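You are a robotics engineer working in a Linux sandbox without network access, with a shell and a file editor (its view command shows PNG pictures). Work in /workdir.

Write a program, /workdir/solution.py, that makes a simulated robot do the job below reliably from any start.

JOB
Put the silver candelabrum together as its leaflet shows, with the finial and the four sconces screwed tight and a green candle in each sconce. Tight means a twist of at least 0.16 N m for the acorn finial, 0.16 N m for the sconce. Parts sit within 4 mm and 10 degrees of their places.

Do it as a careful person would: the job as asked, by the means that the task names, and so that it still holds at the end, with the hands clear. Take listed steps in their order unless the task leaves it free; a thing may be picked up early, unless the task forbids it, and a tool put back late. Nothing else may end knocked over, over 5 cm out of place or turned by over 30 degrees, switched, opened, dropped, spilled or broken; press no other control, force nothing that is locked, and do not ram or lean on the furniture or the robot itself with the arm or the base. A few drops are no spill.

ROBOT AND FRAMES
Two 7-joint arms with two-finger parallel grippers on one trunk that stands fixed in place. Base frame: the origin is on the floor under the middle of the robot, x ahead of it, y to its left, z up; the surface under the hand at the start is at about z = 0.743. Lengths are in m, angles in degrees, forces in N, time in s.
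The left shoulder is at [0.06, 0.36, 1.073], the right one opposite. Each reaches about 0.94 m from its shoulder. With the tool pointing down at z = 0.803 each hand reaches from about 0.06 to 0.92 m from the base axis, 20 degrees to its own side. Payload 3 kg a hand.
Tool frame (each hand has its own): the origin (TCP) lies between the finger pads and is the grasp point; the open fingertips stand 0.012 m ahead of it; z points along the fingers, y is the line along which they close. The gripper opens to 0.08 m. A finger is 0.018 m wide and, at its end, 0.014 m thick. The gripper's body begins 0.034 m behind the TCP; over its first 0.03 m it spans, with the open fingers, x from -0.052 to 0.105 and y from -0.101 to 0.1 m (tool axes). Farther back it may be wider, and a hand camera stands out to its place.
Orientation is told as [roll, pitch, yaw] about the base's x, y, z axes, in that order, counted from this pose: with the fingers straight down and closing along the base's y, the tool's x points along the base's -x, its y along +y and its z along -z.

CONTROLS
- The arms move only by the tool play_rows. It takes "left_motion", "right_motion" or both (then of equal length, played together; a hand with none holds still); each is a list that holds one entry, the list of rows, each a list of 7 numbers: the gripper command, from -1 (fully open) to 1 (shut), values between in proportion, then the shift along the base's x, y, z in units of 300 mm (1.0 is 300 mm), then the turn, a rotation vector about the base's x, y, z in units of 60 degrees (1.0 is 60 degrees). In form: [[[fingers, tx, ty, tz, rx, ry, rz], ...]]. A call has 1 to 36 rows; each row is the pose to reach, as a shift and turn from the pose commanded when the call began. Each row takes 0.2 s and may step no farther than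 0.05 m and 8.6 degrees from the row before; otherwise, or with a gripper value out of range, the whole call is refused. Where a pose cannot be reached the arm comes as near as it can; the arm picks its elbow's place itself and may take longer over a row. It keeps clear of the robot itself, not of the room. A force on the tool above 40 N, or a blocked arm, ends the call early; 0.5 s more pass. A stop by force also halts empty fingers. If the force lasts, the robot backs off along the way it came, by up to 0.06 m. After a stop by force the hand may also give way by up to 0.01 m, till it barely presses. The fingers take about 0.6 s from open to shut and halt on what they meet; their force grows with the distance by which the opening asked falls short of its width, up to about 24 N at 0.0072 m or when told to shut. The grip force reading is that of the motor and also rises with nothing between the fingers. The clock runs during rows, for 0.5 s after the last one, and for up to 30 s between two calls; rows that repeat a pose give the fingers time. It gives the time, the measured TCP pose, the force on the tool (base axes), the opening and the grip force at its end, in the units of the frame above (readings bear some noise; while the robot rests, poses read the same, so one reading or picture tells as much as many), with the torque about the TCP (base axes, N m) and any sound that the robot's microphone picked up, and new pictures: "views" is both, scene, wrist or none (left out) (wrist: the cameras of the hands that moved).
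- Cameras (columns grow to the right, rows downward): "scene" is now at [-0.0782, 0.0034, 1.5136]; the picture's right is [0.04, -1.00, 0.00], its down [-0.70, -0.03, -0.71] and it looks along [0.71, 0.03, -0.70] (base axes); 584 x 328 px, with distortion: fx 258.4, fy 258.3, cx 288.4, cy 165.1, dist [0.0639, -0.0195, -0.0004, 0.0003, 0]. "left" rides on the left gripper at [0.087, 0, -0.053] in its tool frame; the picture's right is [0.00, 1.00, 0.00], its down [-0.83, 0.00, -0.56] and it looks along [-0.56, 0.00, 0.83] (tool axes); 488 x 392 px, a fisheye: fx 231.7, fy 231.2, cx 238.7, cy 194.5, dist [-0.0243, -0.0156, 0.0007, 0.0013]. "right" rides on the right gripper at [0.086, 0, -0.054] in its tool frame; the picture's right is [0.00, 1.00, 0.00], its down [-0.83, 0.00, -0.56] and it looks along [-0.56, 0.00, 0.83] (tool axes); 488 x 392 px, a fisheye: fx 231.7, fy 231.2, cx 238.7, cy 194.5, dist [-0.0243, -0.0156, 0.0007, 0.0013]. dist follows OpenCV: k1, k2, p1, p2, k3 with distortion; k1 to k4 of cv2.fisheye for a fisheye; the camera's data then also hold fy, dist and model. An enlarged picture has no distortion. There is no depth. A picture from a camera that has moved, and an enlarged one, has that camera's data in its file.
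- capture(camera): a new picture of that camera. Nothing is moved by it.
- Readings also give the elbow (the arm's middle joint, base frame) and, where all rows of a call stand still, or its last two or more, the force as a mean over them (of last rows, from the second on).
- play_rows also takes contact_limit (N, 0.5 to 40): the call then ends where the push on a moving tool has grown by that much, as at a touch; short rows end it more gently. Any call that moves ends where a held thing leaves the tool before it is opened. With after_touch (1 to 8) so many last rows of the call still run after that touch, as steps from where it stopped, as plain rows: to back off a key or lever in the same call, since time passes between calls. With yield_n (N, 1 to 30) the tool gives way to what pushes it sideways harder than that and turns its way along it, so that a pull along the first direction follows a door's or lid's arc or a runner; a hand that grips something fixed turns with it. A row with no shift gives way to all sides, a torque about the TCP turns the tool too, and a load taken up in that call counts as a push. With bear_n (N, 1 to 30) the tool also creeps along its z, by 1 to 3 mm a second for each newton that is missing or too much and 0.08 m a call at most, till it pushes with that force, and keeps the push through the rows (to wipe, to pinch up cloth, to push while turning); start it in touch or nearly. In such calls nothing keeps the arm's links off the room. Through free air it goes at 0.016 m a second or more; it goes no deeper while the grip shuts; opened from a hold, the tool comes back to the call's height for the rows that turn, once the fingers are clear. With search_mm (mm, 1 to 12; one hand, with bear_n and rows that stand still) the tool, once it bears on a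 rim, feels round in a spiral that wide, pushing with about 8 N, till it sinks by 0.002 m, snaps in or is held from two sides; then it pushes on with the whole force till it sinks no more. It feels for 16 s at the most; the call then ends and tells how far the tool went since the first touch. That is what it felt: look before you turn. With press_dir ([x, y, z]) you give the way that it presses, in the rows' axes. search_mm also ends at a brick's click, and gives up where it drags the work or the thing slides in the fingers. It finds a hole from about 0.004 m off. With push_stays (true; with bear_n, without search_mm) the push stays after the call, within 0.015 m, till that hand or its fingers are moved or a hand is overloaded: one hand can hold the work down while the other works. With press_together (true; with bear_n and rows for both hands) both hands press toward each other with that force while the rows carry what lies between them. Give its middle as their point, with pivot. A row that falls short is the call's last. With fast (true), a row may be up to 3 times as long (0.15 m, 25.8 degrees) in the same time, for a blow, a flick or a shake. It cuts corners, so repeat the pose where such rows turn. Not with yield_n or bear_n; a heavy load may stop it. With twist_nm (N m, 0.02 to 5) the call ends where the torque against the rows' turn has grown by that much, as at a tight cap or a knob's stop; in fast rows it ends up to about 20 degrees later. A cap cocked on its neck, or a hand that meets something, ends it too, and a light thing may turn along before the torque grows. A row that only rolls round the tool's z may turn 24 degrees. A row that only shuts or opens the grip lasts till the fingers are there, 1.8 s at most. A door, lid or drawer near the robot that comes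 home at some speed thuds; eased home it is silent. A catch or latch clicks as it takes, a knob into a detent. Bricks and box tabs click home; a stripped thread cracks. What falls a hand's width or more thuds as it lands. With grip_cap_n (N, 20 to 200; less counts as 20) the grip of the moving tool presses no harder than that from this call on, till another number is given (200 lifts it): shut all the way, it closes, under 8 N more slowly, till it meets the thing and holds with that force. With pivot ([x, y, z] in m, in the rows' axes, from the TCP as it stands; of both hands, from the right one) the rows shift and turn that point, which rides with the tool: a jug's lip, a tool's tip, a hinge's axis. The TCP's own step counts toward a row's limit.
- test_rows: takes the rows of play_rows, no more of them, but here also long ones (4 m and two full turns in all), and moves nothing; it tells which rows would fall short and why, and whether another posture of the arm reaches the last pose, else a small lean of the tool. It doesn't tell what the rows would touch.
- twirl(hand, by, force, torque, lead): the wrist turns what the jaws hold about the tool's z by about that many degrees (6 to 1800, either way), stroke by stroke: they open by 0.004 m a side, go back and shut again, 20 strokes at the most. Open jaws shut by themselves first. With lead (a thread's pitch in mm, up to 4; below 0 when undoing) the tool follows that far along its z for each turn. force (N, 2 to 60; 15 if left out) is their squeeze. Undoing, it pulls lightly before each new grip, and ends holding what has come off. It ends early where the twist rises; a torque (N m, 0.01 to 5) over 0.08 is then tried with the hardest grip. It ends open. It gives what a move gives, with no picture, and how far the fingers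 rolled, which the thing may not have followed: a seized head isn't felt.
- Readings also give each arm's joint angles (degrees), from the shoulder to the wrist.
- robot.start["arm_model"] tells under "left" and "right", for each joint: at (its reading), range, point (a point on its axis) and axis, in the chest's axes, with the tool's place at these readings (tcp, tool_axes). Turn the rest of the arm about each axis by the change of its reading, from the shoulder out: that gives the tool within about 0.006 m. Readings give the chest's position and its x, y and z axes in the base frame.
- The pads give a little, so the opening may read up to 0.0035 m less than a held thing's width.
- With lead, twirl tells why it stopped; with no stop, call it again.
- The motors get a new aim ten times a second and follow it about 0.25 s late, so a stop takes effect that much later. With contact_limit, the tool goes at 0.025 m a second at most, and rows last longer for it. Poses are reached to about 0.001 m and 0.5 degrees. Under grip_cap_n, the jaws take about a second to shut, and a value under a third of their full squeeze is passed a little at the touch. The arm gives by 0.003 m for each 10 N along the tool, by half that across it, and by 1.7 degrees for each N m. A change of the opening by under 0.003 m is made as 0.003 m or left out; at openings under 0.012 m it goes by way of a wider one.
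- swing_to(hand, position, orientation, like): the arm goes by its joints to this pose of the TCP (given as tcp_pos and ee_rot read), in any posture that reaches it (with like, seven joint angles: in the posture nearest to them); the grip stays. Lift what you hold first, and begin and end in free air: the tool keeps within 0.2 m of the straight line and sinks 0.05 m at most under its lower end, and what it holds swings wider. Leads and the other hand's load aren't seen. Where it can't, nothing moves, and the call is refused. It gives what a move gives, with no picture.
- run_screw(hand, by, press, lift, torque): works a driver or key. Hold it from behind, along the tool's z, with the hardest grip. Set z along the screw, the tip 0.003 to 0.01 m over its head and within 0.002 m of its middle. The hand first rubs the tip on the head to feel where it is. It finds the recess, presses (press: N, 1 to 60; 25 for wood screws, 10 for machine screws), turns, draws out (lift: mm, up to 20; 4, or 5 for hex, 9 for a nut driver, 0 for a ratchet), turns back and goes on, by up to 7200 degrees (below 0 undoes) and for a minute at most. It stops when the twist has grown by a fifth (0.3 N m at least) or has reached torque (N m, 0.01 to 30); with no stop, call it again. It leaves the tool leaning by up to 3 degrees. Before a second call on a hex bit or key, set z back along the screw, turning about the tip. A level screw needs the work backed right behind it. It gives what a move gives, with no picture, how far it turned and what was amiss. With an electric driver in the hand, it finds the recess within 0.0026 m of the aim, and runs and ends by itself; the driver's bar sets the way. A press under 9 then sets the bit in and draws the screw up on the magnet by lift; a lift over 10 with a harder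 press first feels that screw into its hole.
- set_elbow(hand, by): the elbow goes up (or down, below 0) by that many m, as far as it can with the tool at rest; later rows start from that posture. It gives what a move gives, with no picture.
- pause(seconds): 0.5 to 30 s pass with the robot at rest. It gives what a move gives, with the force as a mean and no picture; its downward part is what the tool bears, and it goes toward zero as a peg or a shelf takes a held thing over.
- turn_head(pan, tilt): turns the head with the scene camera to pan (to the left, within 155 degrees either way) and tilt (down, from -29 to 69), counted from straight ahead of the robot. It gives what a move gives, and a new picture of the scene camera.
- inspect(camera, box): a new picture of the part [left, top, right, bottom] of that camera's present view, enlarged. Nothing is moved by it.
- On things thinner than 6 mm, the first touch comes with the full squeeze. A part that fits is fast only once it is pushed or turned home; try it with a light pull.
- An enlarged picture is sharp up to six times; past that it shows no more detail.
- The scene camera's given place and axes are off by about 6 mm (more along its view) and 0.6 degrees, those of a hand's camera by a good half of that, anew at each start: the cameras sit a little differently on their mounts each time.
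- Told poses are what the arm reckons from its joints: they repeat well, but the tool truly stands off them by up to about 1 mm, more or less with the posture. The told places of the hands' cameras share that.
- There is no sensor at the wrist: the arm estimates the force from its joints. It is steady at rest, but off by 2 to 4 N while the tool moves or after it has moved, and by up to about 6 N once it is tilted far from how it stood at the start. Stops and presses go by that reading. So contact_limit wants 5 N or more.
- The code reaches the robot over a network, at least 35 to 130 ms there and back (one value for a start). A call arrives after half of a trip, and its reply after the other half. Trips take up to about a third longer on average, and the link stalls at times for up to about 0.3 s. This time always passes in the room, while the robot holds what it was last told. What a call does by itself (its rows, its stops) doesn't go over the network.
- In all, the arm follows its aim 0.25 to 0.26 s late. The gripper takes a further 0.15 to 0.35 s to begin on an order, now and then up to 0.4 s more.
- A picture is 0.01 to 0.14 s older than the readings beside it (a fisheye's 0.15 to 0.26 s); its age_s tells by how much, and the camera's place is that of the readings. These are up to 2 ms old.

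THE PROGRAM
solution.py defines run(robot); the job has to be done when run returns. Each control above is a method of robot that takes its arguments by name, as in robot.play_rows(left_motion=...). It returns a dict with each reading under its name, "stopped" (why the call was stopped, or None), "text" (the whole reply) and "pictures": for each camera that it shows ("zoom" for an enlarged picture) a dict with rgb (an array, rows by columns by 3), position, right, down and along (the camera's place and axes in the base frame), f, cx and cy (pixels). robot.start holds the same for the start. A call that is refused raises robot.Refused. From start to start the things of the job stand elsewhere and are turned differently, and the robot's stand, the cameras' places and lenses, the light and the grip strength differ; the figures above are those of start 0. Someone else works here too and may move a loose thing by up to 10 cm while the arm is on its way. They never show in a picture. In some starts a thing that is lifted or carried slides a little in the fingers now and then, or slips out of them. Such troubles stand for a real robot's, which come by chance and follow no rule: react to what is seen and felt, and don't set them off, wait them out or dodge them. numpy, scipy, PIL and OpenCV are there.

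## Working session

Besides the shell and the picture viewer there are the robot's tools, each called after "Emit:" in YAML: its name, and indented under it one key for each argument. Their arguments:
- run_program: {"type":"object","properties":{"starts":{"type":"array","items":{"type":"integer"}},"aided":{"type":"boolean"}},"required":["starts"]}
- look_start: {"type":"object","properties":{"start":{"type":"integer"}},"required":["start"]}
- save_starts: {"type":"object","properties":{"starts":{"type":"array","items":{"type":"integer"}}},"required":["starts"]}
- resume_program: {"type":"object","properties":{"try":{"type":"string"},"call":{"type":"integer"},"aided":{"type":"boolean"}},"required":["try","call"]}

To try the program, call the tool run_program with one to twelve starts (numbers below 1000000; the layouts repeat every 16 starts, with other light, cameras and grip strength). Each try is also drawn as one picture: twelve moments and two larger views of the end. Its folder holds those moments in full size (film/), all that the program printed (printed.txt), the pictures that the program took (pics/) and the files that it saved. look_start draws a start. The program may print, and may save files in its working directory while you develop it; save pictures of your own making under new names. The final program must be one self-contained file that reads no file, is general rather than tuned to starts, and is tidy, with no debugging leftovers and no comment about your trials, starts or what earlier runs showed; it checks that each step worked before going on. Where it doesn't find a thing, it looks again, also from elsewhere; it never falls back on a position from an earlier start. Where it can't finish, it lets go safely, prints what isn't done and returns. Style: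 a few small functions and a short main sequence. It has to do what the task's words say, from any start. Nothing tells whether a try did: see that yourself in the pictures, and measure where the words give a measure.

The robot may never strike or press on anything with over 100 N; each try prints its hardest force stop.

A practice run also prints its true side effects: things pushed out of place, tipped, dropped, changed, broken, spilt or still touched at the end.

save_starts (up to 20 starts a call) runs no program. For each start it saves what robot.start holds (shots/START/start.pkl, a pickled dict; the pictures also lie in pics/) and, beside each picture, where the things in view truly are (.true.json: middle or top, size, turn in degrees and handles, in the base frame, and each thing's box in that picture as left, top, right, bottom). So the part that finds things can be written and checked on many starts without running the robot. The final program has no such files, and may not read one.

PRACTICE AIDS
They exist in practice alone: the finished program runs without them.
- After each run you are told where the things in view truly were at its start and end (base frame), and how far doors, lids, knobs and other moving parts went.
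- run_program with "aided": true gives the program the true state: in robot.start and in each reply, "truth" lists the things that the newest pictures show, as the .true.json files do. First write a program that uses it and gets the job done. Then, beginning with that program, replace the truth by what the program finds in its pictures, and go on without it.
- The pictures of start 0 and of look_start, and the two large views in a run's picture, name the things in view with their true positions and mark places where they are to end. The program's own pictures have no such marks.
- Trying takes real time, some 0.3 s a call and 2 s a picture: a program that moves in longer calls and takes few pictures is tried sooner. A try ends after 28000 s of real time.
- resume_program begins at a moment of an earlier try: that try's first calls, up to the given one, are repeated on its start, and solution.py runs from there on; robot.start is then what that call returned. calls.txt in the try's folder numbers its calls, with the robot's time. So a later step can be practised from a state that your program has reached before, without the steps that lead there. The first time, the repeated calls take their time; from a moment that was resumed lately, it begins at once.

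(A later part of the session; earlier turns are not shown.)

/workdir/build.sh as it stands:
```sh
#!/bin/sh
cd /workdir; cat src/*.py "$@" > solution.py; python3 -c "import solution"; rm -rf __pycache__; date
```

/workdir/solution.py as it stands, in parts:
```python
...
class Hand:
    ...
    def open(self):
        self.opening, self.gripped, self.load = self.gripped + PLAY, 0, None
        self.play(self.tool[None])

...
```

Emit:
run_program:
  starts: [373,390,304,306,307,311,312,313,314,315]
  aided: true

```text
start 373: the program ran to its end; ended at 1272 s after 650 calls; force stops 0; side effects: none; picture: runs/043_start373/film.png
truly, at the start (base frame, m): candelabrum foot middle [0.478, 0.627, 0.803], turned -48.0 degrees; baluster stem middle [0.297, 0.584, 0.767], turned -39.0 degrees; four-armed branch middle [0.345, 0.767, 0.754], turned -35.0 degrees; drip pan middle [0.512, 0.392, 0.737], turned -55.0 degrees; green candle middle [0.583, 0.327, 0.787], turned -38.0 degrees; drip pan middle [0.408, 0.505, 0.737], turned -9.0 degrees; green candle middle [0.62, 0.374, 0.787], turned -38.0 degrees; drip pan middle [0.521, 0.501, 0.737], turned -43.0 degrees; green candle middle [0.657, 0.421, 0.787], turned -38.0 degrees; drip pan middle [0.61, 0.567, 0.737], turned -76.0 degrees; green candle middle [0.694, 0.469, 0.787], turned -38.0 degrees; acorn finial middle [0.3, 0.658, 0.751], turned -40.0 degrees; sconce middle [0.411, 0.399, 0.751], turned -9.0 degrees; sconce middle [0.575, 0.438, 0.751], turned -49.0 degrees; sconce middle [0.647, 0.505, 0.751], turned -39.0 degrees; sconce middle [0.719, 0.556, 0.751], turned -42.0 degrees
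truly, at the end (base frame, m): candelabrum foot middle [0.491, 0.677, 0.803], turned -70.0 degrees; baluster stem middle [0.49, 0.677, 0.797], turned -42.0 degrees; four-armed branch middle [0.491, 0.677, 0.854], turned -71.0 degrees; drip pan middle [0.416, 0.715, 0.873], turned -30.0 degrees; green candle middle [0.415, 0.715, 0.936], turned 5.0 degrees; drip pan middle [0.567, 0.64, 0.873], turned -36.0 degrees; green candle middle [0.455, 0.601, 0.936], turned -25.0 degrees; drip pan middle [0.455, 0.602, 0.873], turned -16.0 degrees; green candle middle [0.568, 0.641, 0.936], turned -34.0 degrees; drip pan middle [0.528, 0.754, 0.873], turned -79.0 degrees; green candle middle [0.529, 0.754, 0.936], turned -18.0 degrees; acorn finial middle [0.491, 0.677, 0.881], turned -74.0 degrees; sconce middle [0.528, 0.754, 0.889], turned 2.0 degrees; sconce middle [0.454, 0.601, 0.889], turned -16.0 degrees; sconce middle [0.415, 0.715, 0.889], turned 65.0 degrees; sconce middle [0.568, 0.64, 0.889], turned -68.0 degrees
The candelabrum is complete.

start 390: the program ran to its end; ended at 1316 s after 705 calls; force stops 0; side effects: none; picture: runs/043_start390/film.png
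truly, at the start (base frame, m): candelabrum foot middle [0.541, -0.497, 0.804], turned -123.0 degrees; baluster stem middle [0.633, -0.36, 0.769], turned -143.0 degrees; four-armed branch middle [0.751, -0.432, 0.756], turned -125.0 degrees; drip pan middle [0.385, -0.525, 0.739], turned -111.0 degrees; green candle middle [0.295, -0.618, 0.789], turned -141.0 degrees; drip pan middle [0.434, -0.578, 0.739], turned -137.0 degrees; green candle middle [0.332, -0.665, 0.789], turned -141.0 degrees; drip pan middle [0.485, -0.628, 0.739], turned -129.0 degrees; green candle middle [0.37, -0.712, 0.789], turned -141.0 degrees; drip pan middle [0.594, -0.64, 0.739], turned -122.0 degrees; green candle middle [0.407, -0.758, 0.789], turned -141.0 degrees; acorn finial middle [0.65, -0.265, 0.753], turned -129.0 degrees; sconce middle [0.331, -0.475, 0.753], turned -120.0 degrees; sconce middle [0.365, -0.603, 0.753], turned -130.0 degrees; sconce middle [0.454, -0.69, 0.753], turned -140.0 degrees; sconce middle [0.515, -0.787, 0.753], turned -127.0 degrees
truly, at the end (base frame, m): candelabrum foot middle [0.084, -0.856, 0.804], turned 178.0 degrees; baluster stem middle [0.085, -0.856, 0.799], turned 58.0 degrees; four-armed branch middle [0.084, -0.856, 0.856], turned -92.0 degrees; drip pan middle [0.022, -0.913, 0.874], turned -126.0 degrees; green candle middle [0.146, -0.798, 0.937], turned -173.0 degrees; drip pan middle [0.027, -0.795, 0.874], turned 148.0 degrees; drip pan middle [0.147, -0.798, 0.875], turned 117.0 degrees; drip pan middle [0.143, -0.919, 0.875], turned -176.0 degrees; green candle middle [0.142, -0.918, 0.937], turned -174.0 degrees; acorn finial middle [0.084, -0.856, 0.883], turned 114.0 degrees; sconce middle [0.026, -0.794, 0.89],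 turned 152.0 degrees; sconce middle [0.146, -0.798, 0.89], turned -54.0 degrees; sconce middle [0.023, -0.914, 0.89], turned -120.0 degrees; sconce middle [0.142, -0.918, 0.89], turned -177.0 degrees; candle block middle [0.351, -0.688, 0.746], turned -141.0 degrees
Setback: the pan has slipped
The candelabrum is complete.

start 304: the program ran to its end; ended at 1449 s after 752 calls; force stops 0; side effects: none; picture: runs/043_start304/film.png
truly, at the start (base frame, m): candelabrum foot middle [0.712, 0.133, 0.816], turned -82.0 degrees; baluster stem middle [0.649, 0.26, 0.78], turned -79.0 degrees; four-armed branch middle [0.778, 0.331, 0.768], turned -103.0 degrees; drip pan middle [0.63, 0.018, 0.75], turned -75.0 degrees; green candle middle [0.597, -0.183, 0.8], turned -86.0 degrees; drip pan middle [0.705, 0.007, 0.75], turned -101.0 degrees; green candle middle [0.657, -0.179, 0.8], turned -86.0 degrees; drip pan middle [0.776, 0.0, 0.75], turned -82.0 degrees; green candle middle [0.717, -0.175, 0.8], turned -86.0 degrees; drip pan middle [0.867, 0.028, 0.75], turned -94.0 degrees; green candle middle [0.777, -0.171, 0.8], turned -86.0 degrees; acorn finial middle [0.626, 0.372, 0.764], turned -104.0 degrees; sconce middle [0.565, 0.003, 0.764], turned -106.0 degrees; sconce middle [0.725, -0.109, 0.764], turned -74.0 degrees; sconce middle [0.776, -0.071, 0.764], turned -53.0 degrees; sconce middle [0.866, -0.074, 0.764], turned -72.0 degrees
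truly, at the end (base frame, m): candelabrum foot middle [0.684, -0.455, 0.816], turned -136.0 degrees; baluster stem middle [0.685, -0.455, 0.81], turned -133.0 degrees; four-armed branch middle [0.685, -0.455, 0.867], turned -136.0 degrees; drip pan middle [0.685, -0.539, 0.886], turned -127.0 degrees; green candle middle [0.686, -0.37, 0.949], turned -103.0 degrees; drip pan middle [0.77, -0.455, 0.886], turned -42.0 degrees; green candle middle [0.6, -0.454, 0.949], turned -110.0 degrees; drip pan middle [0.601, -0.454, 0.886], turned -76.0 degrees; green candle middle [0.684, -0.54, 0.949], turned -155.0 degrees; drip pan middle [0.686, -0.37, 0.886], turned -64.0 degrees; green candle middle [0.769, -0.456, 0.949], turned 70.0 degrees; acorn finial middle [0.684, -0.455, 0.894], turned 159.0 degrees; sconce middle [0.77, -0.456, 0.902], turned -118.0 degrees; sconce middle [0.686, -0.37, 0.902], turned 166.0 degrees; sconce middle [0.684, -0.54, 0.902], turned -124.0 degrees; sconce middle [0.6, -0.454, 0.902], turned -139.0 degrees
The candelabrum is complete.

start 306: the program ran to its end; ended at 1769 s after 902 calls; force stops 1, the hardest at 40 N; side effects: none; picture: runs/043_start306/film.png
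truly, at the start (base frame, m): candelabrum foot middle [0.759, 0.094, 0.819], turned -75.0 degrees; baluster stem middle [0.636, 0.208, 0.784], turned -94.0 degrees; four-armed branch middle [0.812, 0.285, 0.771], turned -102.0 degrees; drip pan middle [0.654, -0.039, 0.754], turned -88.0 degrees; green candle middle [0.625, -0.182, 0.804], turned -94.0 degrees; drip pan middle [0.611, 0.092, 0.754], turned -123.0 degrees; green candle middle [0.685, -0.186, 0.804], turned -94.0 degrees; drip pan middle [0.729, -0.043, 0.754], turned -91.0 degrees; green candle middle [0.745, -0.19, 0.804], turned -94.0 degrees; drip pan middle [0.831, -0.029, 0.754], turned -120.0 degrees; green candle middle [0.804, -0.194, 0.804], turned -94.0 degrees; acorn finial middle [0.589, 0.296, 0.768], turned -114.0 degrees; sconce middle [0.605, -0.099, 0.768], turned -108.0 degrees; sconce middle [0.651, 0.021, 0.768], turned -111.0 degrees; sconce middle [0.733, -0.112, 0.768], turned -108.0 degrees; sconce middle [0.923, -0.138, 0.768], turned -120.0 degrees
truly, at the end (base frame, m): candelabrum foot middle [0.643, -0.454, 0.819], turned -107.0 degrees; baluster stem middle [0.643, -0.454, 0.814], turned -175.0 degrees; four-armed branch middle [0.643, -0.454, 0.871], turned -107.0 degrees; drip pan middle [0.569, -0.493, 0.89], turned 158.0 degrees; green candle middle [0.603, -0.379, 0.953], turned -138.0 degrees; drip pan middle [0.718, -0.415, 0.89], turned -111.0 degrees; green candle middle [0.718, -0.414, 0.953], turned -117.0 degrees; drip pan middle [0.683, -0.529, 0.89], turned -63.0 degrees; green candle middle [0.569, -0.494, 0.953], turned -156.0 degrees; drip pan middle [0.604, -0.38, 0.89], turned -160.0 degrees; green candle middle [0.684, -0.529, 0.953], turned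 -162.0 degrees; acorn finial middle [0.643, -0.454, 0.898], turned 124.0 degrees; sconce middle [0.684, -0.528, 0.906], turned -107.0 degrees; sconce middle [0.718, -0.413, 0.906], turned -160.0 degrees; sconce middle [0.569, -0.494, 0.906], turned -124.0 degrees; sconce middle [0.603, -0.379, 0.906], turned -138.0 degrees
Setback: the sconce has slipped
Setback: the candle does not go on
The candelabrum is complete.

start 307: the program ran to its end; ended at 1452 s after 777 calls; force stops 0; side effects: none; picture: runs/043_start307/film.png
truly, at the start (base frame, m): candelabrum foot middle [0.764, 0.022, 0.811], turned -86.0 degrees; baluster stem middle [0.662, 0.17, 0.776], turned -93.0 degrees; four-armed branch middle [0.846, 0.205, 0.763], turned -85.0 degrees; drip pan middle [0.633, -0.084, 0.746], turned -96.0 degrees; green candle middle [0.638, -0.24, 0.796], turned -97.0 degrees; drip pan middle [0.705, -0.1, 0.746], turned -94.0 degrees; green candle middle [0.698, -0.247, 0.796], turned -97.0 degrees; drip pan middle [0.784, -0.097, 0.746], turned -122.0 degrees; green candle middle [0.757, -0.255, 0.796], turned -97.0 degrees; drip pan middle [0.877, -0.082, 0.746], turned -106.0 degrees; green candle middle [0.817, -0.263, 0.796], turned -97.0 degrees; acorn finial middle [0.678, 0.274, 0.76], turned -108.0 degrees; sconce middle [0.558, -0.115, 0.76], turned -73.0 degrees; sconce middle [0.66, -0.159, 0.76], turned -68.0 degrees; sconce middle [0.772, -0.178, 0.76], turned -89.0 degrees; sconce middle [0.874, -0.183, 0.76], turned -94.0 degrees
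truly, at the end (base frame, m): candelabrum foot middle [0.592, -0.516, 0.811], turned -118.0 degrees; baluster stem middle [0.591, -0.516, 0.806], turned -178.0 degrees; four-armed branch middle [0.592, -0.516, 0.863], turned -117.0 degrees; drip pan middle [0.619, -0.596, 0.882], turned -100.0 degrees; green candle middle [0.566, -0.436, 0.945], turned -124.0 degrees; drip pan middle [0.512, -0.542, 0.882], turned 168.0 degrees; green candle middle [0.511, -0.542, 0.945], turned -123.0 degrees; drip pan middle [0.673, -0.49, 0.882], turned -82.0 degrees; green candle middle [0.619, -0.597, 0.945], turned -123.0 degrees; drip pan middle [0.567, -0.435, 0.882], turned -5.0 degrees; green candle middle [0.673, -0.49, 0.945], turned -132.0 degrees; acorn finial middle [0.592, -0.516, 0.89], turned 177.0 degrees; sconce middle [0.673, -0.49, 0.898], turned -119.0 degrees; sconce middle [0.618, -0.597, 0.898], turned -35.0 degrees; sconce middle [0.511, -0.542, 0.898], turned -43.0 degrees; sconce middle [0.566, -0.435, 0.898], turned -140.0 degrees
The candelabrum is complete.

start 311: the program ran to its end; ended at 1332 s after 685 calls; force stops 0; side effects: none; picture: runs/043_start311/film.png
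truly, at the start (base frame, m): candelabrum foot middle [0.774, 0.027, 0.816], turned -107.0 degrees; baluster stem middle [0.634, 0.063, 0.78], turned -59.0 degrees; four-armed branch middle [0.832, 0.248, 0.767], turned -97.0 degrees; drip pan middle [0.627, -0.077, 0.75], turned -97.0 degrees; green candle middle [0.603, -0.226, 0.8], turned -96.0 degrees; drip pan middle [0.698, -0.081, 0.75], turned -93.0 degrees; green candle middle [0.663, -0.232, 0.8], turned -96.0 degrees; drip pan middle [0.789, -0.097, 0.75], turned -94.0 degrees; green candle middle [0.722, -0.239, 0.8], turned -96.0 degrees; drip pan middle [0.865, -0.101, 0.75], turned -102.0 degrees; green candle middle [0.782, -0.245, 0.8], turned -96.0 degrees; acorn finial middle [0.726, 0.139, 0.764], turned -124.0 degrees; sconce middle [0.558, -0.069, 0.764], turned -125.0 degrees; sconce middle [0.586, -0.136, 0.764], turned -89.0 degrees; sconce middle [0.704, -0.14, 0.764], turned -76.0 degrees; sconce middle [0.823, -0.166, 0.764], turned -84.0 degrees
truly, at the end (base frame, m): candelabrum foot middle [0.629, -0.511, 0.816], turned -149.0 degrees; baluster stem middle [0.628, -0.511, 0.81], turned -134.0 degrees; four-armed branch middle [0.629, -0.511, 0.867], turned 122.0 degrees; drip pan middle [0.61, -0.593, 0.886], turned -141.0 degrees; green candle middle [0.649, -0.429, 0.949], turned -116.0 degrees; drip pan middle [0.547, -0.492, 0.886], turned 164.0 degrees; green candle middle [0.546, -0.492, 0.949], turned -124.0 degrees; drip pan middle [0.711, -0.531, 0.886], turned -95.0 degrees; green candle middle [0.609, -0.593, 0.949], turned -124.0 degrees; drip pan middle [0.648, -0.43, 0.886], turned -143.0 degrees; green candle middle [0.712, -0.53, 0.949], turned -86.0 degrees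; acorn finial middle [0.629, -0.511, 0.894], turned 152.0 degrees; sconce middle [0.609, -0.594, 0.902], turned 176.0 degrees; sconce middle [0.711, -0.531, 0.902], turned 173.0 degrees; sconce middle [0.648, -0.429, 0.902], turned -13.0 degrees; sconce middle [0.546, -0.492, 0.902], turned -122.0 degrees
Setback: the fingers missed the pan
The candelabrum is complete.

start 312: the program ran to its end; ended at 1985 s after 975 calls; force stops 0; side effects: none; picture: runs/043_start312/film.png
truly, at the start (base frame, m): candelabrum foot middle [0.795, 0.034, 0.805], turned -123.0 degrees; baluster stem middle [0.693, 0.17, 0.77], turned -108.0 degrees; four-armed branch middle [0.828, 0.243, 0.757], turned -86.0 degrees; drip pan middle [0.638, -0.002, 0.74], turned -95.0 degrees; green candle middle [0.584, -0.227, 0.79], turned -102.0 degrees; drip pan middle [0.715, -0.098, 0.74], turned -89.0 degrees; green candle middle [0.642, -0.239, 0.79], turned -102.0 degrees; drip pan middle [0.792, -0.092, 0.74], turned -94.0 degrees; green candle middle [0.701, -0.252, 0.79], turned -102.0 degrees; drip pan middle [0.857, -0.096, 0.74], turned -95.0 degrees; green candle middle [0.759, -0.264, 0.79], turned -102.0 degrees; acorn finial middle [0.637, 0.193, 0.754], turned -126.0 degrees; sconce middle [0.643, -0.149, 0.754], turned -77.0 degrees; sconce middle [0.705, -0.169, 0.754], turned -82.0 degrees; sconce middle [0.777, -0.163, 0.754], turned -94.0 degrees; sconce middle [0.839, -0.158, 0.754], turned -64.0 degrees
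truly, at the end (base frame, m): candelabrum foot middle [0.614, -0.529, 0.805], turned -166.0 degrees; baluster stem middle [0.613, -0.529, 0.8], turned 179.0 degrees; four-armed branch middle [0.614, -0.529, 0.857], turned -76.0 degrees; drip pan middle [0.686, -0.573, 0.876], turned -156.0 degrees; green candle middle [0.542, -0.485, 0.939], turned -133.0 degrees; drip pan middle [0.57, -0.6, 0.876], turned -142.0 degrees; green candle middle [0.658, -0.456, 0.939], turned -111.0 degrees; drip pan middle [0.542, -0.485, 0.876], turned -63.0 degrees; green candle middle [0.57, -0.601, 0.939], turned -133.0 degrees; drip pan middle [0.658, -0.457, 0.876], turned 167.0 degrees; green candle middle [0.687, -0.573, 0.939], turned -124.0 degrees; acorn finial middle [0.614, -0.529, 0.884], turned 142.0 degrees; sconce middle [0.57, -0.601, 0.892], turned -24.0 degrees; sconce middle [0.541, -0.485, 0.892], turned -28.0 degrees; sconce middle [0.658, -0.456, 0.892], turned 148.0 degrees; sconce middle [0.687, -0.573, 0.892], turned -104.0 degrees
Setback: the stem is not seen where it is expected
Setback: the fingers missed the finial
Setback: the sconce has slipped
Setback: the sconce has slipped
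Setback: the candle does not go on
The candelabrum is complete.

start 313: the program ran to its end; ended at 1261 s after 663 calls; force stops 0; side effects: none; picture: runs/043_start313/film.png
truly, at the start (base frame, m): candelabrum foot middle [0.712, 0.018, 0.813], turned -96.0 degrees; baluster stem middle [0.672, 0.164, 0.778], turned -80.0 degrees; four-armed branch middle [0.817, 0.206, 0.765], turned -101.0 degrees; drip pan middle [0.613, -0.093, 0.748], turned -128.0 degrees; green candle middle [0.546, -0.305, 0.798], turned -78.0 degrees; drip pan middle [0.7, -0.112, 0.748], turned -96.0 degrees; green candle middle [0.605, -0.292, 0.798], turned -78.0 degrees; drip pan middle [0.77, -0.131, 0.748], turned -89.0 degrees; green candle middle [0.663, -0.28, 0.798], turned -78.0 degrees; drip pan middle [0.851, -0.011, 0.748], turned -131.0 degrees; green candle middle [0.722, -0.267, 0.798], turned -78.0 degrees; acorn finial middle [0.605, 0.178, 0.762], turned -132.0 degrees; sconce middle [0.578, -0.168, 0.762], turned -98.0 degrees; sconce middle [0.673, -0.175, 0.762], turned -94.0 degrees; sconce middle [0.777, -0.196, 0.762], turned -87.0 degrees; sconce middle [0.828, -0.21, 0.762], turned -82.0 degrees
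truly, at the end (base frame, m): candelabrum foot middle [0.584, -0.586, 0.813], turned -154.0 degrees; baluster stem middle [0.584, -0.585, 0.808], turned -138.0 degrees; four-armed branch middle [0.584, -0.585, 0.865], turned -154.0 degrees; drip pan middle [0.664, -0.612, 0.884], turned 131.0 degrees; green candle middle [0.612, -0.505, 0.947], turned -96.0 degrees; drip pan middle [0.557, -0.665, 0.884], turned -152.0 degrees; green candle middle [0.504, -0.557, 0.947], turned -104.0 degrees; drip pan middle [0.504, -0.557, 0.884], turned 170.0 degrees; green candle middle [0.556, -0.666, 0.947], turned -119.0 degrees; drip pan middle [0.611, -0.505, 0.884], turned -83.0 degrees; green candle middle [0.664, -0.613, 0.947], turned -112.0 degrees; acorn finial middle [0.584, -0.586, 0.892], turned 139.0 degrees; sconce middle [0.664, -0.613, 0.9], turned 178.0 degrees; sconce middle [0.611, -0.505, 0.9], turned -59.0 degrees; sconce middle [0.556, -0.666, 0.9], turned -137.0 degrees; sconce middle [0.503, -0.558, 0.9], turned -121.0 degrees
The candelabrum is complete.

start 314: the program ran to its end; ended at 1442 s after 796 calls; force stops 0; side effects: none; picture: runs/043_start314/film.png
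truly, at the start (base frame, m): candelabrum foot middle [0.727, 0.016, 0.809], turned -78.0 degrees; baluster stem middle [0.642, 0.19, 0.773], turned -80.0 degrees; four-armed branch middle [0.846, 0.209, 0.76], turned -88.0 degrees; drip pan middle [0.556, -0.076, 0.743], turned -84.0 degrees; green candle middle [0.554, -0.288, 0.793], turned -74.0 degrees; drip pan middle [0.68, -0.099, 0.743], turned -98.0 degrees; green candle middle [0.611, -0.271, 0.793], turned -74.0 degrees; drip pan middle [0.775, -0.105, 0.743], turned -95.0 degrees; green candle middle [0.669, -0.254, 0.793], turned -74.0 degrees; drip pan middle [0.861, -0.052, 0.743], turned -97.0 degrees; green candle middle [0.726, -0.237, 0.793], turned -74.0 degrees; acorn finial middle [0.579, 0.237, 0.757], turned -90.0 degrees; sconce middle [0.552, -0.147, 0.757], turned -66.0 degrees; sconce middle [0.63, -0.16, 0.757], turned -97.0 degrees; sconce middle [0.715, -0.168, 0.757], turned -95.0 degrees; sconce middle [0.795, -0.169, 0.757], turned -119.0 degrees
truly, at the end (base frame, m): candelabrum foot middle [0.603, -0.561, 0.809], turned -116.0 degrees; baluster stem middle [0.604, -0.561, 0.803], turned -170.0 degrees; four-armed branch middle [0.603, -0.562, 0.86], turned 154.0 degrees; drip pan middle [0.683, -0.534, 0.879], turned 175.0 degrees; green candle middle [0.575, -0.482, 0.942], turned -90.0 degrees; drip pan middle [0.632, -0.641, 0.879], turned 146.0 degrees; green candle middle [0.523, -0.59, 0.942], turned -106.0 degrees; drip pan middle [0.524, -0.589, 0.879], turned 149.0 degrees; green candle middle [0.632, -0.642, 0.942], turned -107.0 degrees; drip pan middle [0.575, -0.482, 0.879], turned -137.0 degrees; green candle middle [0.683, -0.534, 0.942], turned -98.0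 degrees; acorn finial middle [0.603, -0.561, 0.887], turned -179.0 degrees; sconce middle [0.683, -0.533, 0.895], turned -125.0 degrees; sconce middle [0.631, -0.642, 0.895], turned -92.0 degrees; sconce middle [0.575, -0.482, 0.895], turned -48.0 degrees; sconce middle [0.523, -0.59, 0.895], turned -169.0 degrees
The candelabrum is complete.

start 315: the program ran to its end; ended at 1477 s after 782 calls; force stops 0; side effects: none; picture: runs/043_start315/film.png
truly, at the start (base frame, m): candelabrum foot middle [0.776, -0.011, 0.808], turned -101.0 degrees; baluster stem middle [0.589, 0.034, 0.773], turned -73.0 degrees; four-armed branch middle [0.837, 0.168, 0.76], turned -99.0 degrees; drip pan middle [0.635, -0.05, 0.743], turned -96.0 degrees; green candle middle [0.64, -0.275, 0.793], turned -95.0 degrees; drip pan middle [0.688, -0.132, 0.743], turned -84.0 degrees; green candle middle [0.7, -0.281, 0.793], turned -95.0 degrees; drip pan middle [0.775, -0.132, 0.743], turned -130.0 degrees; green candle middle [0.76, -0.287, 0.793], turned -95.0 degrees; drip pan middle [0.895, -0.104, 0.743], turned -73.0 degrees; green candle middle [0.819, -0.292, 0.793], turned -95.0 degrees; acorn finial middle [0.716, 0.107, 0.757], turned -102.0 degrees; sconce middle [0.547, -0.175, 0.757], turned -93.0 degrees; sconce middle [0.676, -0.194, 0.757], turned -71.0 degrees; sconce middle [0.762, -0.211, 0.757], turned -117.0 degrees; sconce middle [0.858, -0.213, 0.757], turned -113.0 degrees
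truly, at the end (base frame, m): candelabrum foot middle [0.589, -0.536, 0.808], turned -173.0 degrees; baluster stem middle [0.589, -0.536, 0.803], turned -152.0 degrees; four-armed branch middle [0.589, -0.536, 0.86], turned -173.0 degrees; drip pan middle [0.655, -0.589, 0.879], turned -134.0 degrees; green candle middle [0.641, -0.47, 0.942], turned -110.0 degrees; drip pan middle [0.537, -0.603, 0.879], turned 151.0 degrees; green candle middle [0.522, -0.484, 0.942], turned -118.0 degrees; drip pan middle [0.522, -0.484, 0.879], turned 109.0 degrees; green candle middle [0.537, -0.603, 0.942], turned -126.0 degrees; drip pan middle [0.641, -0.47, 0.879], turned -141.0 degrees; green candle middle [0.656, -0.589, 0.942], turned -160.0 degrees; acorn finial middle [0.589, -0.536, 0.887], turned 164.0 degrees; sconce middle [0.656, -0.588, 0.895], turned 156.0 degrees; sconce middle [0.536, -0.603, 0.895], turned -56.0 degrees; sconce middle [0.522, -0.484, 0.895], turned -85.0 degrees; sconce middle [0.641, -0.469, 0.895], turned -170.0 degrees
Setback: the sconce is not seen where it is expected
The candelabrum is complete.
```

```bash
cd /workdir && python3 dev/sum2.py runs/043_* ; grep -h "SEATED finial" runs/043_*/trace.txt; for r in runs/043_*; do echo $r; grep -h TIGHT $r/trace.txt | awk '{printf "%s %s %s ...", $4,$5,$1; for(i=NF-7;i<=NF;i++){split($i,a,"/"); printf " %s",a[1]}; print ""}'; done
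```

```text
== 043_start304
== 043_start306
 [500] sconce SLIP REAL: <sc 0.65 -0.27 z13 t89 l#51> candle-noton;
== 043_start307
== 043_start311 missed-pan;
== 043_start312 stem-unseen; missed-finial;
 [416] sconce SLIP REAL:
 [569] sconce SLIP REAL: <sc 0.82 -0.18 z15 t89 l#71> candle-noton;
== 043_start313
== 043_start314
== 043_start315 sconce-unseen;
== 043_start373
== 043_start390
 [230] pan SLIP REAL:
[238 481s] SEATED finial True 0.09
[256 504s] SEATED finial True 0.11
[253 504s] SEATED finial True 0.12
[223 448s] SEATED finial True 0.09
[250 548s] SEATED finial True 0.12
[329 685s] SEATED finial True 0.09
[226 457s] SEATED finial True 0.10
[345 595s] SEATED finial True 0.13
[231 470s] SEATED finial True 0.13
[221 441s] SEATED finial True 0.10
[197 396s] SEATED finial True 0.13
runs/043_start304
finial 15 [235 ... 0.07 -0.02 0.09 0.09 0.16 0.19 0.23 0.30
sconce 12 [432 ... -0.02 -0.01 0.01 0.10 0.14 0.25 0.35 0.46
sconce 12 [494 ... 0.04 0.01 0.11 0.05 0.09 0.23 0.26 0.33
sconce 15 [595 ... 0.12 -0.07 0.14 0.06 -0.02 0.36 0.35 0.32
sconce 12 [655 ... 0.00 0.05 0.04 0.15 0.14 0.31 0.39 0.49
runs/043_start306
finial 16 [253 ... -0.06 0.01 0.09 0.07 0.11 0.23 0.21 0.34
sconce 11 [424 ... 0.09 0.03 0.05 0.07 0.10 0.20 0.39 0.37
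sconce 12 [485 ... -0.05 0.00 0.05 0.07 0.13 0.28 0.41 0.48
sconce 12 [622 ... 0.06 -0.03 -0.01 0.05 0.09 0.20 0.29 0.56
sconce 10 [758 ... -0.02 -0.02 0.04 0.07 0.07 0.19 0.29 0.39
runs/043_start307
finial 19 [250 ... -0.01 -0.03 0.02 0.11 0.10 0.24 0.22 0.32
sconce 12 [422 ... -0.02 0.00 0.02 0.07 0.13 0.30 0.42 0.52
sconce 11 [479 ... -0.08 0.00 -0.02 0.03 0.04 0.17 0.26 0.44
sconce 13 [543 ... 0.05 0.01 -0.01 0.08 0.14 0.28 0.27 0.38
sconce 30 [686 ... 0.19 0.14 0.27 0.12 0.11 0.30 0.27 0.46
runs/043_start311
finial 16 [220 ... 0.04 0.02 0.06 0.16 0.15 0.29 0.27 0.46
sconce 12 [417 ... 0.00 0.03 0.02 0.06 0.12 0.23 0.30 0.46
sconce 11 [476 ... -0.05 -0.03 0.00 -0.02 0.07 0.18 0.30 0.45
sconce 11 [534 ... -0.02 -0.01 0.04 0.02 0.08 0.22 0.38 0.45
sconce 11 [592 ... 0.00 0.05 -0.01 0.02 0.06 0.17 0.22 0.31
runs/043_start312
finial 1 [232 ... TIGHT finial 1 [ -0.7 1.1 -12.7] -0.05
finial 22 [326 ... 0.20 0.09 -0.01 -0.05 0.16 0.22 0.38 0.42
sconce 11 [555 ... 0.04 -0.03 0.04 -0.01 0.05 0.24 0.32 0.40
sconce 12 [643 ... 0.00 0.02 -0.01 0.07 0.10 0.19 0.24 0.24
sconce 11 [702 ... -0.03 0.06 0.02 0.12 0.11 0.18 0.24 0.28
sconce 13 [836 ... 0.01 0.06 0.08 0.13 0.16 0.20 0.51 0.57
runs/043_start313
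finial 17 [223 ... -0.04 0.03 0.06 0.11 0.17 0.24 0.38 0.34
sconce 12 [394 ... 0.02 0.04 0.03 0.13 0.08 0.33 0.36 0.42
sconce 11 [452 ... -0.02 -0.06 0.01 0.04 -0.03 0.18 0.23 0.38
sconce 12 [513 ... 0.01 -0.01 0.02 0.11 0.14 0.36 0.35 0.61
sconce 12 [573 ... -0.05 -0.01 0.04 0.06 0.12 0.26 0.41 0.44
runs/043_start314
finial 57 [342 ... 0.07 0.09 0.05 -0.04 -0.05 0.23 0.31 0.21
sconce 11 [512 ... 0.02 -0.02 -0.17 0.09 0.09 0.25 0.44 0.62
sconce 11 [572 ... 0.09 -0.12 0.04 -0.01 0.12 0.20 0.27 0.29
sconce 17 [649 ... 0.20 0.25 0.10 0.02 0.14 0.50 0.35 0.26
sconce 11 [706 ... 0.00 0.02 0.03 0.03 0.09 0.22 0.27 0.41
runs/043_start315
finial 17 [228 ... -0.01 -0.01 0.06 0.04 0.17 0.22 0.28 0.28
sconce 12 [404 ... -0.02 0.02 0.04 0.07 0.14 0.31 0.33 0.52
sconce 21 [493 ... 0.01 0.02 0.04 0.01 0.11 0.23 0.34 0.42
sconce 12 [553 ... 0.01 0.02 0.05 0.02 0.11 0.28 0.38 0.45
sconce 16 [656 ... -0.03 0.00 0.01 0.10 0.15 0.34 0.43 0.27
runs/043_start373
finial 17 [218 ... -0.05 0.00 0.00 0.12 0.11 0.20 0.17 0.23
sconce 9 [364 ... -0.02 -0.01 0.06 -0.02 0.10 0.29 0.22 0.49
sconce 13 [426 ... -0.02 0.05 0.03 0.13 0.16 0.50 0.52 0.71
sconce 14 [493 ... 0.04 0.02 0.22 0.25 0.17 0.70 0.43 0.35
sconce 13 [558 ... 0.02 0.03 0.20 0.26 0.03 0.23 0.35 0.50
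runs/043_start390
finial 17 [194 ... -0.01 0.01 0.02 0.12 0.14 0.25 0.35 0.22
sconce 14 [381 ... -0.02 0.03 0.15 0.25 0.15 0.21 0.52 0.56
sconce 14 [448 ... 0.10 0.05 -0.02 0.14 0.13 0.18 0.18 0.33
sconce 17 [541 ... 0.00 0.02 0.18 0.18 0.08 0.19 0.31 0.44
sconce 14 [611 ... 0.04 0.03 0.12 0.28 0.13 0.25 0.48 0.46
```

View /workdir/runs/043_start390/film.png

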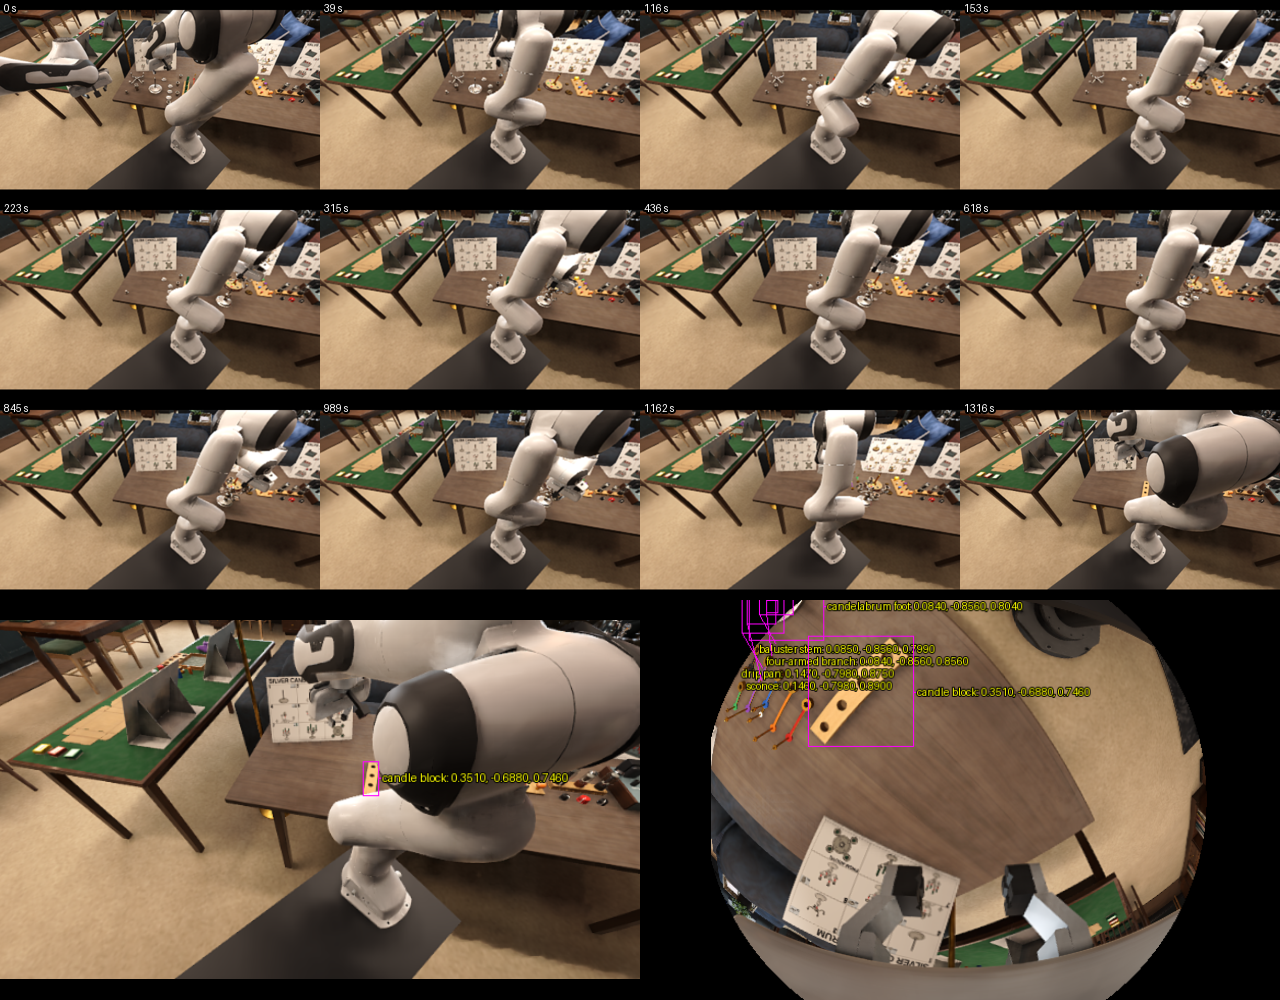

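```bash
cd /workdir && grep -h "TIGHT finial" runs/043_start314/trace.txt; grep -h "TIGHT sconce 30" runs/043_start307/trace.txt;  grep -h "TIGHT sconce 21" runs/043_start315/trace.txt; grep -h "TIGHT finial" runs/043_start312/trace.txt; tail -12 runs/043_start390/trace.txt; ls runs/043_start390/pics | tail -4; ls runs/043_start390; cat dev/ctx.sh
```

```text
[342 590s] TIGHT finial 57 [-0.3 -1.1  0.7] 0.16/24.5 0.07/25.6 -0.02/24.5 0.09/25.5 0.12/24.5 0.06/25.5 0.06/24.4 0.19/25.4 -0.08/24.4 0.04/24.4 0.07/24.4 0.04/24.5 0.14/24.5 0.16/24.5 0.22/24.5 0.31/24.5 0.17/25.0 0.21/25.3 0.20/25.5 -0.01/25.4 0.05/25.2 0.01/24.8 0.23/24.5 0.24/24.9 0.15/25.3 0.16/25.5 0.10/25.5 0.05/25.3 -0.04/24.9 0.01/24.5 0.25/24.7 -0.08/24.7 0.26/24.5 0.11/25.0 0.18/25.3 0.08/25.5 0.03/25.5 0.02/25.2 -0.05/24.8 0.16/24.5 0.14/24.9 0.25/25.2 0.17/25.5 0.05/25.5 0.05/25.3 0.02/24.9 0.06/24.5 0.27/24.7 0.24/25.2 0.07/25.4 0.09/25.5 0.05/25.3 -0.04/25.0 -0.05/24.5 0.23/24.6 0.31/25.1 0.21/25.4
[686 1280s] TIGHT sconce 30 [2.7 3.3 0.9] 0.03/29.6 -0.01/30.0 0.11/29.2 0.07/30.4 -0.01/28.8 0.03/28.8 0.01/28.8 0.09/28.8 -0.04/29.6 -0.04/29.6 0.14/29.6 -0.02/29.0 0.00/29.0 0.02/29.0 0.02/29.0 0.00/29.0 0.00/28.8 0.12/28.8 0.05/28.8 0.03/28.8 0.07/28.8 0.06/28.8 0.19/28.8 0.14/28.8 0.27/28.6 0.12/28.4 0.11/28.4 0.30/28.4 0.27/28.4 0.46/28.4
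[493 944s] TIGHT sconce 21 [-0.1 -0.8 -0.3] -0.03/28.8 -0.01/30.1 -0.01/28.8 0.01/30.3 0.00/29.0 -0.01/29.3 0.00/30.1 -0.01/30.1 0.01/30.1 -0.05/30.1 -0.01/30.1 0.00/30.1 -0.02/30.1 0.01/30.1 0.02/30.1 0.04/30.1 0.01/30.1 0.11/30.1 0.23/30.1 0.34/30.1 0.42/30.1
[232 493s] TIGHT finial 1 [ -0.7   1.1 -12.7] -0.05/24.2
[326 681s] TIGHT finial 22 [ -0.1   0.5 -84.8] -0.03/25.2 0.02/24.4 0.03/25.5 0.06/24.2 -0.02/25.2 0.04/24.2 -0.01/25.2 -0.03/24.2 -0.04/25.2 0.02/25.2 0.03/25.2 0.03/25.2 0.14/25.2 0.19/25.2 0.20/25.2 0.09/25.2 -0.01/25.0 -0.05/24.4 0.16/24.2 0.22/24.2 0.38/24.2 0.42/24.7
[661 1235s]   #66 candle 0.71 d [-0.1  0.4  0. ] 0.0 err [ 0.4  0.6 -0.7] tilt 0
[661 1235s] PICK right candle [ 0.332 -0.664  0.814] y3 t8
[670 1252s]   #67 sconce 0.72 d [-2.1  1.1  0. ] 0.0 err [ 0.7 -0.8  0.3] tilt 0
[674 1265s] INSERT candle [-0.   0.3 -0.2] [0.4, -0.6, -1.6] w 19.4
[680 1271s]   #68 candle 0.68 d [ 0.2 -1.3 -2. ] 0.0 err [-0.1 -2.1 -1.7] tilt 0
[680 1271s] SEATED candle True 0.68
[684 1276s]   #69 candle 0.70 d [0.3 0.1 0. ] 0.0 err [ 0.4  0.3 -0.7] tilt 0
[684 1276s] PICK right candle [ 0.295 -0.618  0.814] y3 t0
[693 1292s]   #70 sconce 0.66 d [-0.7  0.9  0. ] 0.0 err [ 0.3 -0.4 -0.7] tilt 0
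[697 1305s] INSERT candle [-0.3  0.1  0.1] [1.9, -0.7, -0.3] w 19.4
[702 1311s]   #71 candle 0.75 d [ 0.4 -1.5 -2. ] 0.0 err [ 0.7 -1.8 -1.7] tilt 0
[702 1311s] SEATED candle True 0.75
747_zoom.json
747_zoom.png
756_zoom.json
756_zoom.png
calls.txt
film
film.png
joints.txt
log.pkl
pics
printed.txt
solution.py
trace.txt
#!/bin/sh
awk -v a=$2 -v b=$3 '{n=substr($1,2)+0; if(n>=a&&n<=b) print}' /workdir/runs/$1/trace.txt | grep -v 'STOP play_rows ose now' | cut -c1-${4:-170}
```

```bash
cd /workdir && grep -n -B12 -A8 "does not go on" runs/043_start306/trace.txt | cut -c1-260; echo; grep -n -B12 -A8 "does not go on" runs/043_start312/trace.txt | cut -c1-260
```

```text
138-[811 1562s]   #73 candle 0.76 d [0.6 0.2 0. ] 0.0 err [ 0.2 -0.7  1.1] tilt 0
139-[811 1562s] PICK right candle [0.631 0.039 0.826] y29 t0
140-[821 1582s]   #74 sconce 0.77 d [-0.2  0.1  0. ] 0.0 err [0.7 0.3 1.1] tilt 0
141-[825 1595s] INSERT candle [-0.5  0.1  0.1] [-0.3, 1.0, -1.4] w 19.8
142-[830 1600s]   #75 candle 0.65 d [ 0.1 -1.  -2. ] 0.0 err [ 0.8  0.3 -0.9] tilt 0
143-[830 1600s] SEATED candle True 0.65
144-[834 1607s]   #76 candle 0.75 d [0.5 0.1 0. ] 0.0 err [-0.6 -0.5  1.1] tilt 0
145-[834 1607s] PICK right candle [0.611 0.121 0.826] y-0 t0
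146-[843 1624s]   #77 sconce 0.76 d [-0.8  0.3  0. ] 0.0 err [0.6 0.1 1.1] tilt 0
147-[847 1635s]   STOP play_rows stopped in row 13 (right hand): the force on the tool changed by as much as was asked; the commanded pose now lies on the row's line, as far along as the tool got [-1.0, -0.7, -1.1] [0.9, 0.7, -1.0]
148-[847 1635s]   SHORT right [ 0.608 -0.387  0.98 ] [ 0.2 -0.1 24.9] [ 0.1 -0.1 -0.1] [8.8, 4.6, -11.8, 123.1, 1.1, 52.5, 0.5]
149-[849 1654s]   SEARCH ['the right tool went since the first touch: [0.0006, -0.0013, -0.0035]', 'stops so far: 1, the hardest at 40 N']
150:[849 1654s] MISHAP the candle does not go on
151-[849 1654s] INSERT candle [ 1.  -0.7 21.1] [1.3, 5.2, 5.7] w 18.2
152-[850 1655s] SPOT [ 0.635 -0.096  0.75 ]
153-[858 1675s]   STOP play_rows stopped in row 5 (right hand): the force on the tool changed by as much as was asked; the commanded pose now lies on the row's line, as far along as the tool got [0.4, -0.2, -0.3] [0.7, 1.0, -0.7]
154-[858 1675s]   SHORT right [ 0.635 -0.096  0.826] [ 0.4 -0.5 21.9] [ 0.1 -0.1 -0.2] [21.9, 31.9, 2.8, 108.4, -2.3, 40.0, 2.0]
155-[871 1694s] SURVEY 0.7501 [0.749] 16 ca[ 0.633 -0.095]
156-[873 1702s]   #82 candle 0.09 d [ 2.9 -1.   2. ] 0.0 err [-112.8   24.9    3. ] tilt 0
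157-[875 1705s]   #83 candle 0.20 d [ 2.5 -1.9  2. ] 0.0 err [-113.2   24.1    3.1] tilt 0
158-[875 1705s] SEATED candle False 0.09 0.20

155-[866 1746s]   #90 candle 0.71 d [-1.  -0.1  0. ] 0.0 err [-0.6 -0.3 -0.5] tilt 0
156-[866 1746s] PICK right candle [ 0.7   -0.252  0.815] y-2 t8
157-[875 1765s]   #91 sconce 0.73 d [-0.1 -0.2  0. ] 0.0 err [ 0.9 -0.3 -0.5] tilt 0
158-[879 1778s] INSERT candle [-0.4  0.1  0. ] [-2.5, -1.1, 2.7] w 19.5
159-[883 1782s]   #92 candle 0.72 d [ 0.8 -0.7 -2. ] 0.0 err [ 0.8 -1.  -2.5] tilt 0
160-[883 1782s] SEATED candle True 0.72
161-[887 1788s]   #93 candle 0.69 d [-1.2  0.   0. ] 0.0 err [-0.2 -0.6 -0.5] tilt 0
162-[887 1788s] PICK right candle [ 0.642 -0.24   0.815] y3 t8
163-[896 1805s]   #94 sconce 0.77 d [-1.   0.5  0. ] 0.0 err [ 0.9 -0.4 -0.5] tilt 0
164-[900 1817s]   STOP play_rows stopped in row 16 (right hand): the force on the tool changed by as much as was asked; the commanded pose now lies on the row's line, as far along as the tool got [-1.1, -2.2, 0.7] [0.0, -0.7, -1.2]
165-[900 1817s]   SHORT right [ 0.543 -0.487  0.964] [ 0.4 -0.  18.9] [ 0.  -0.1 -0.1] [7.6, 2.3, -22.6, 128.2, 1.4, 57.3, -1.3]
166-[902 1836s]   SEARCH ['the right tool went since the first touch: [-0.0018, 0.0008, -0.0022]']
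167:[902 1836s] MISHAP the candle does not go on
168-[902 1836s] INSERT candle [-1.3  0.5 16.7] [-0.4, -0.2, 5.9] w 18.7
169-[903 1837s] SPOT [ 0.556 -0.772  0.734]
170-[911 1861s]   STOP play_rows stopped in row 8 (right hand): the force on the tool changed by as much as was asked; the commanded pose now lies on the row's line, as far along as the tool got [-1.1, -2.2, 0.2] [-1.3, -0.1, 1.0]
171-[911 1861s]   SHORT right [ 0.556 -0.772  0.81 ] [ 0.1 -0.1 16.5] [ 0.1 -0.1 -0. ] [-16.8, 42.4, -26.2, 97.4, 21.7, 53.3, -17.6]
172-[925 1880s] SURVEY 0.7345 [0.735] 16 ca[ 0.556 -0.771] ca[ 0.584 -0.227]
173-[927 1889s]   #99 candle 0.13 d [-3.8 -2.8  0. ] 0.0 err [-32.3 111.8  -0.5] tilt 0
174-[929 1892s]   #100 candle 0.06 d [ 2.3 -2.3  2. ] 0.0 err [-26.3 112.3   1.5] tilt 0
175-[929 1892s] SEATED candle False 0.13 0.06
```

```bash
cd /workdir && python3 - <<'E'
from PIL import Image
import glob
fs=sorted(glob.glob('runs/043_start390/pics/*_zoom.png'))
ims=[Image.open(f).convert('RGB').resize((360,360)) for f in (fs[-10],fs[-7],fs[-4],fs[-1])]
o=Image.new('RGB',(1440,360))
for i,m in enumerate(ims): o.paste(m,(360*i,0))
o.save('tmp/a.png')
E
./build.sh; grep -c "" solution.py; grep -n "truth\|pickle\|open(" solution.py
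```

```text
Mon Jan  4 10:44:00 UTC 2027
1105
465:    def open(self):
918:        hand.open()
1034:            hand.open()
1056:            hand.open()
1074:                hand.open()
```

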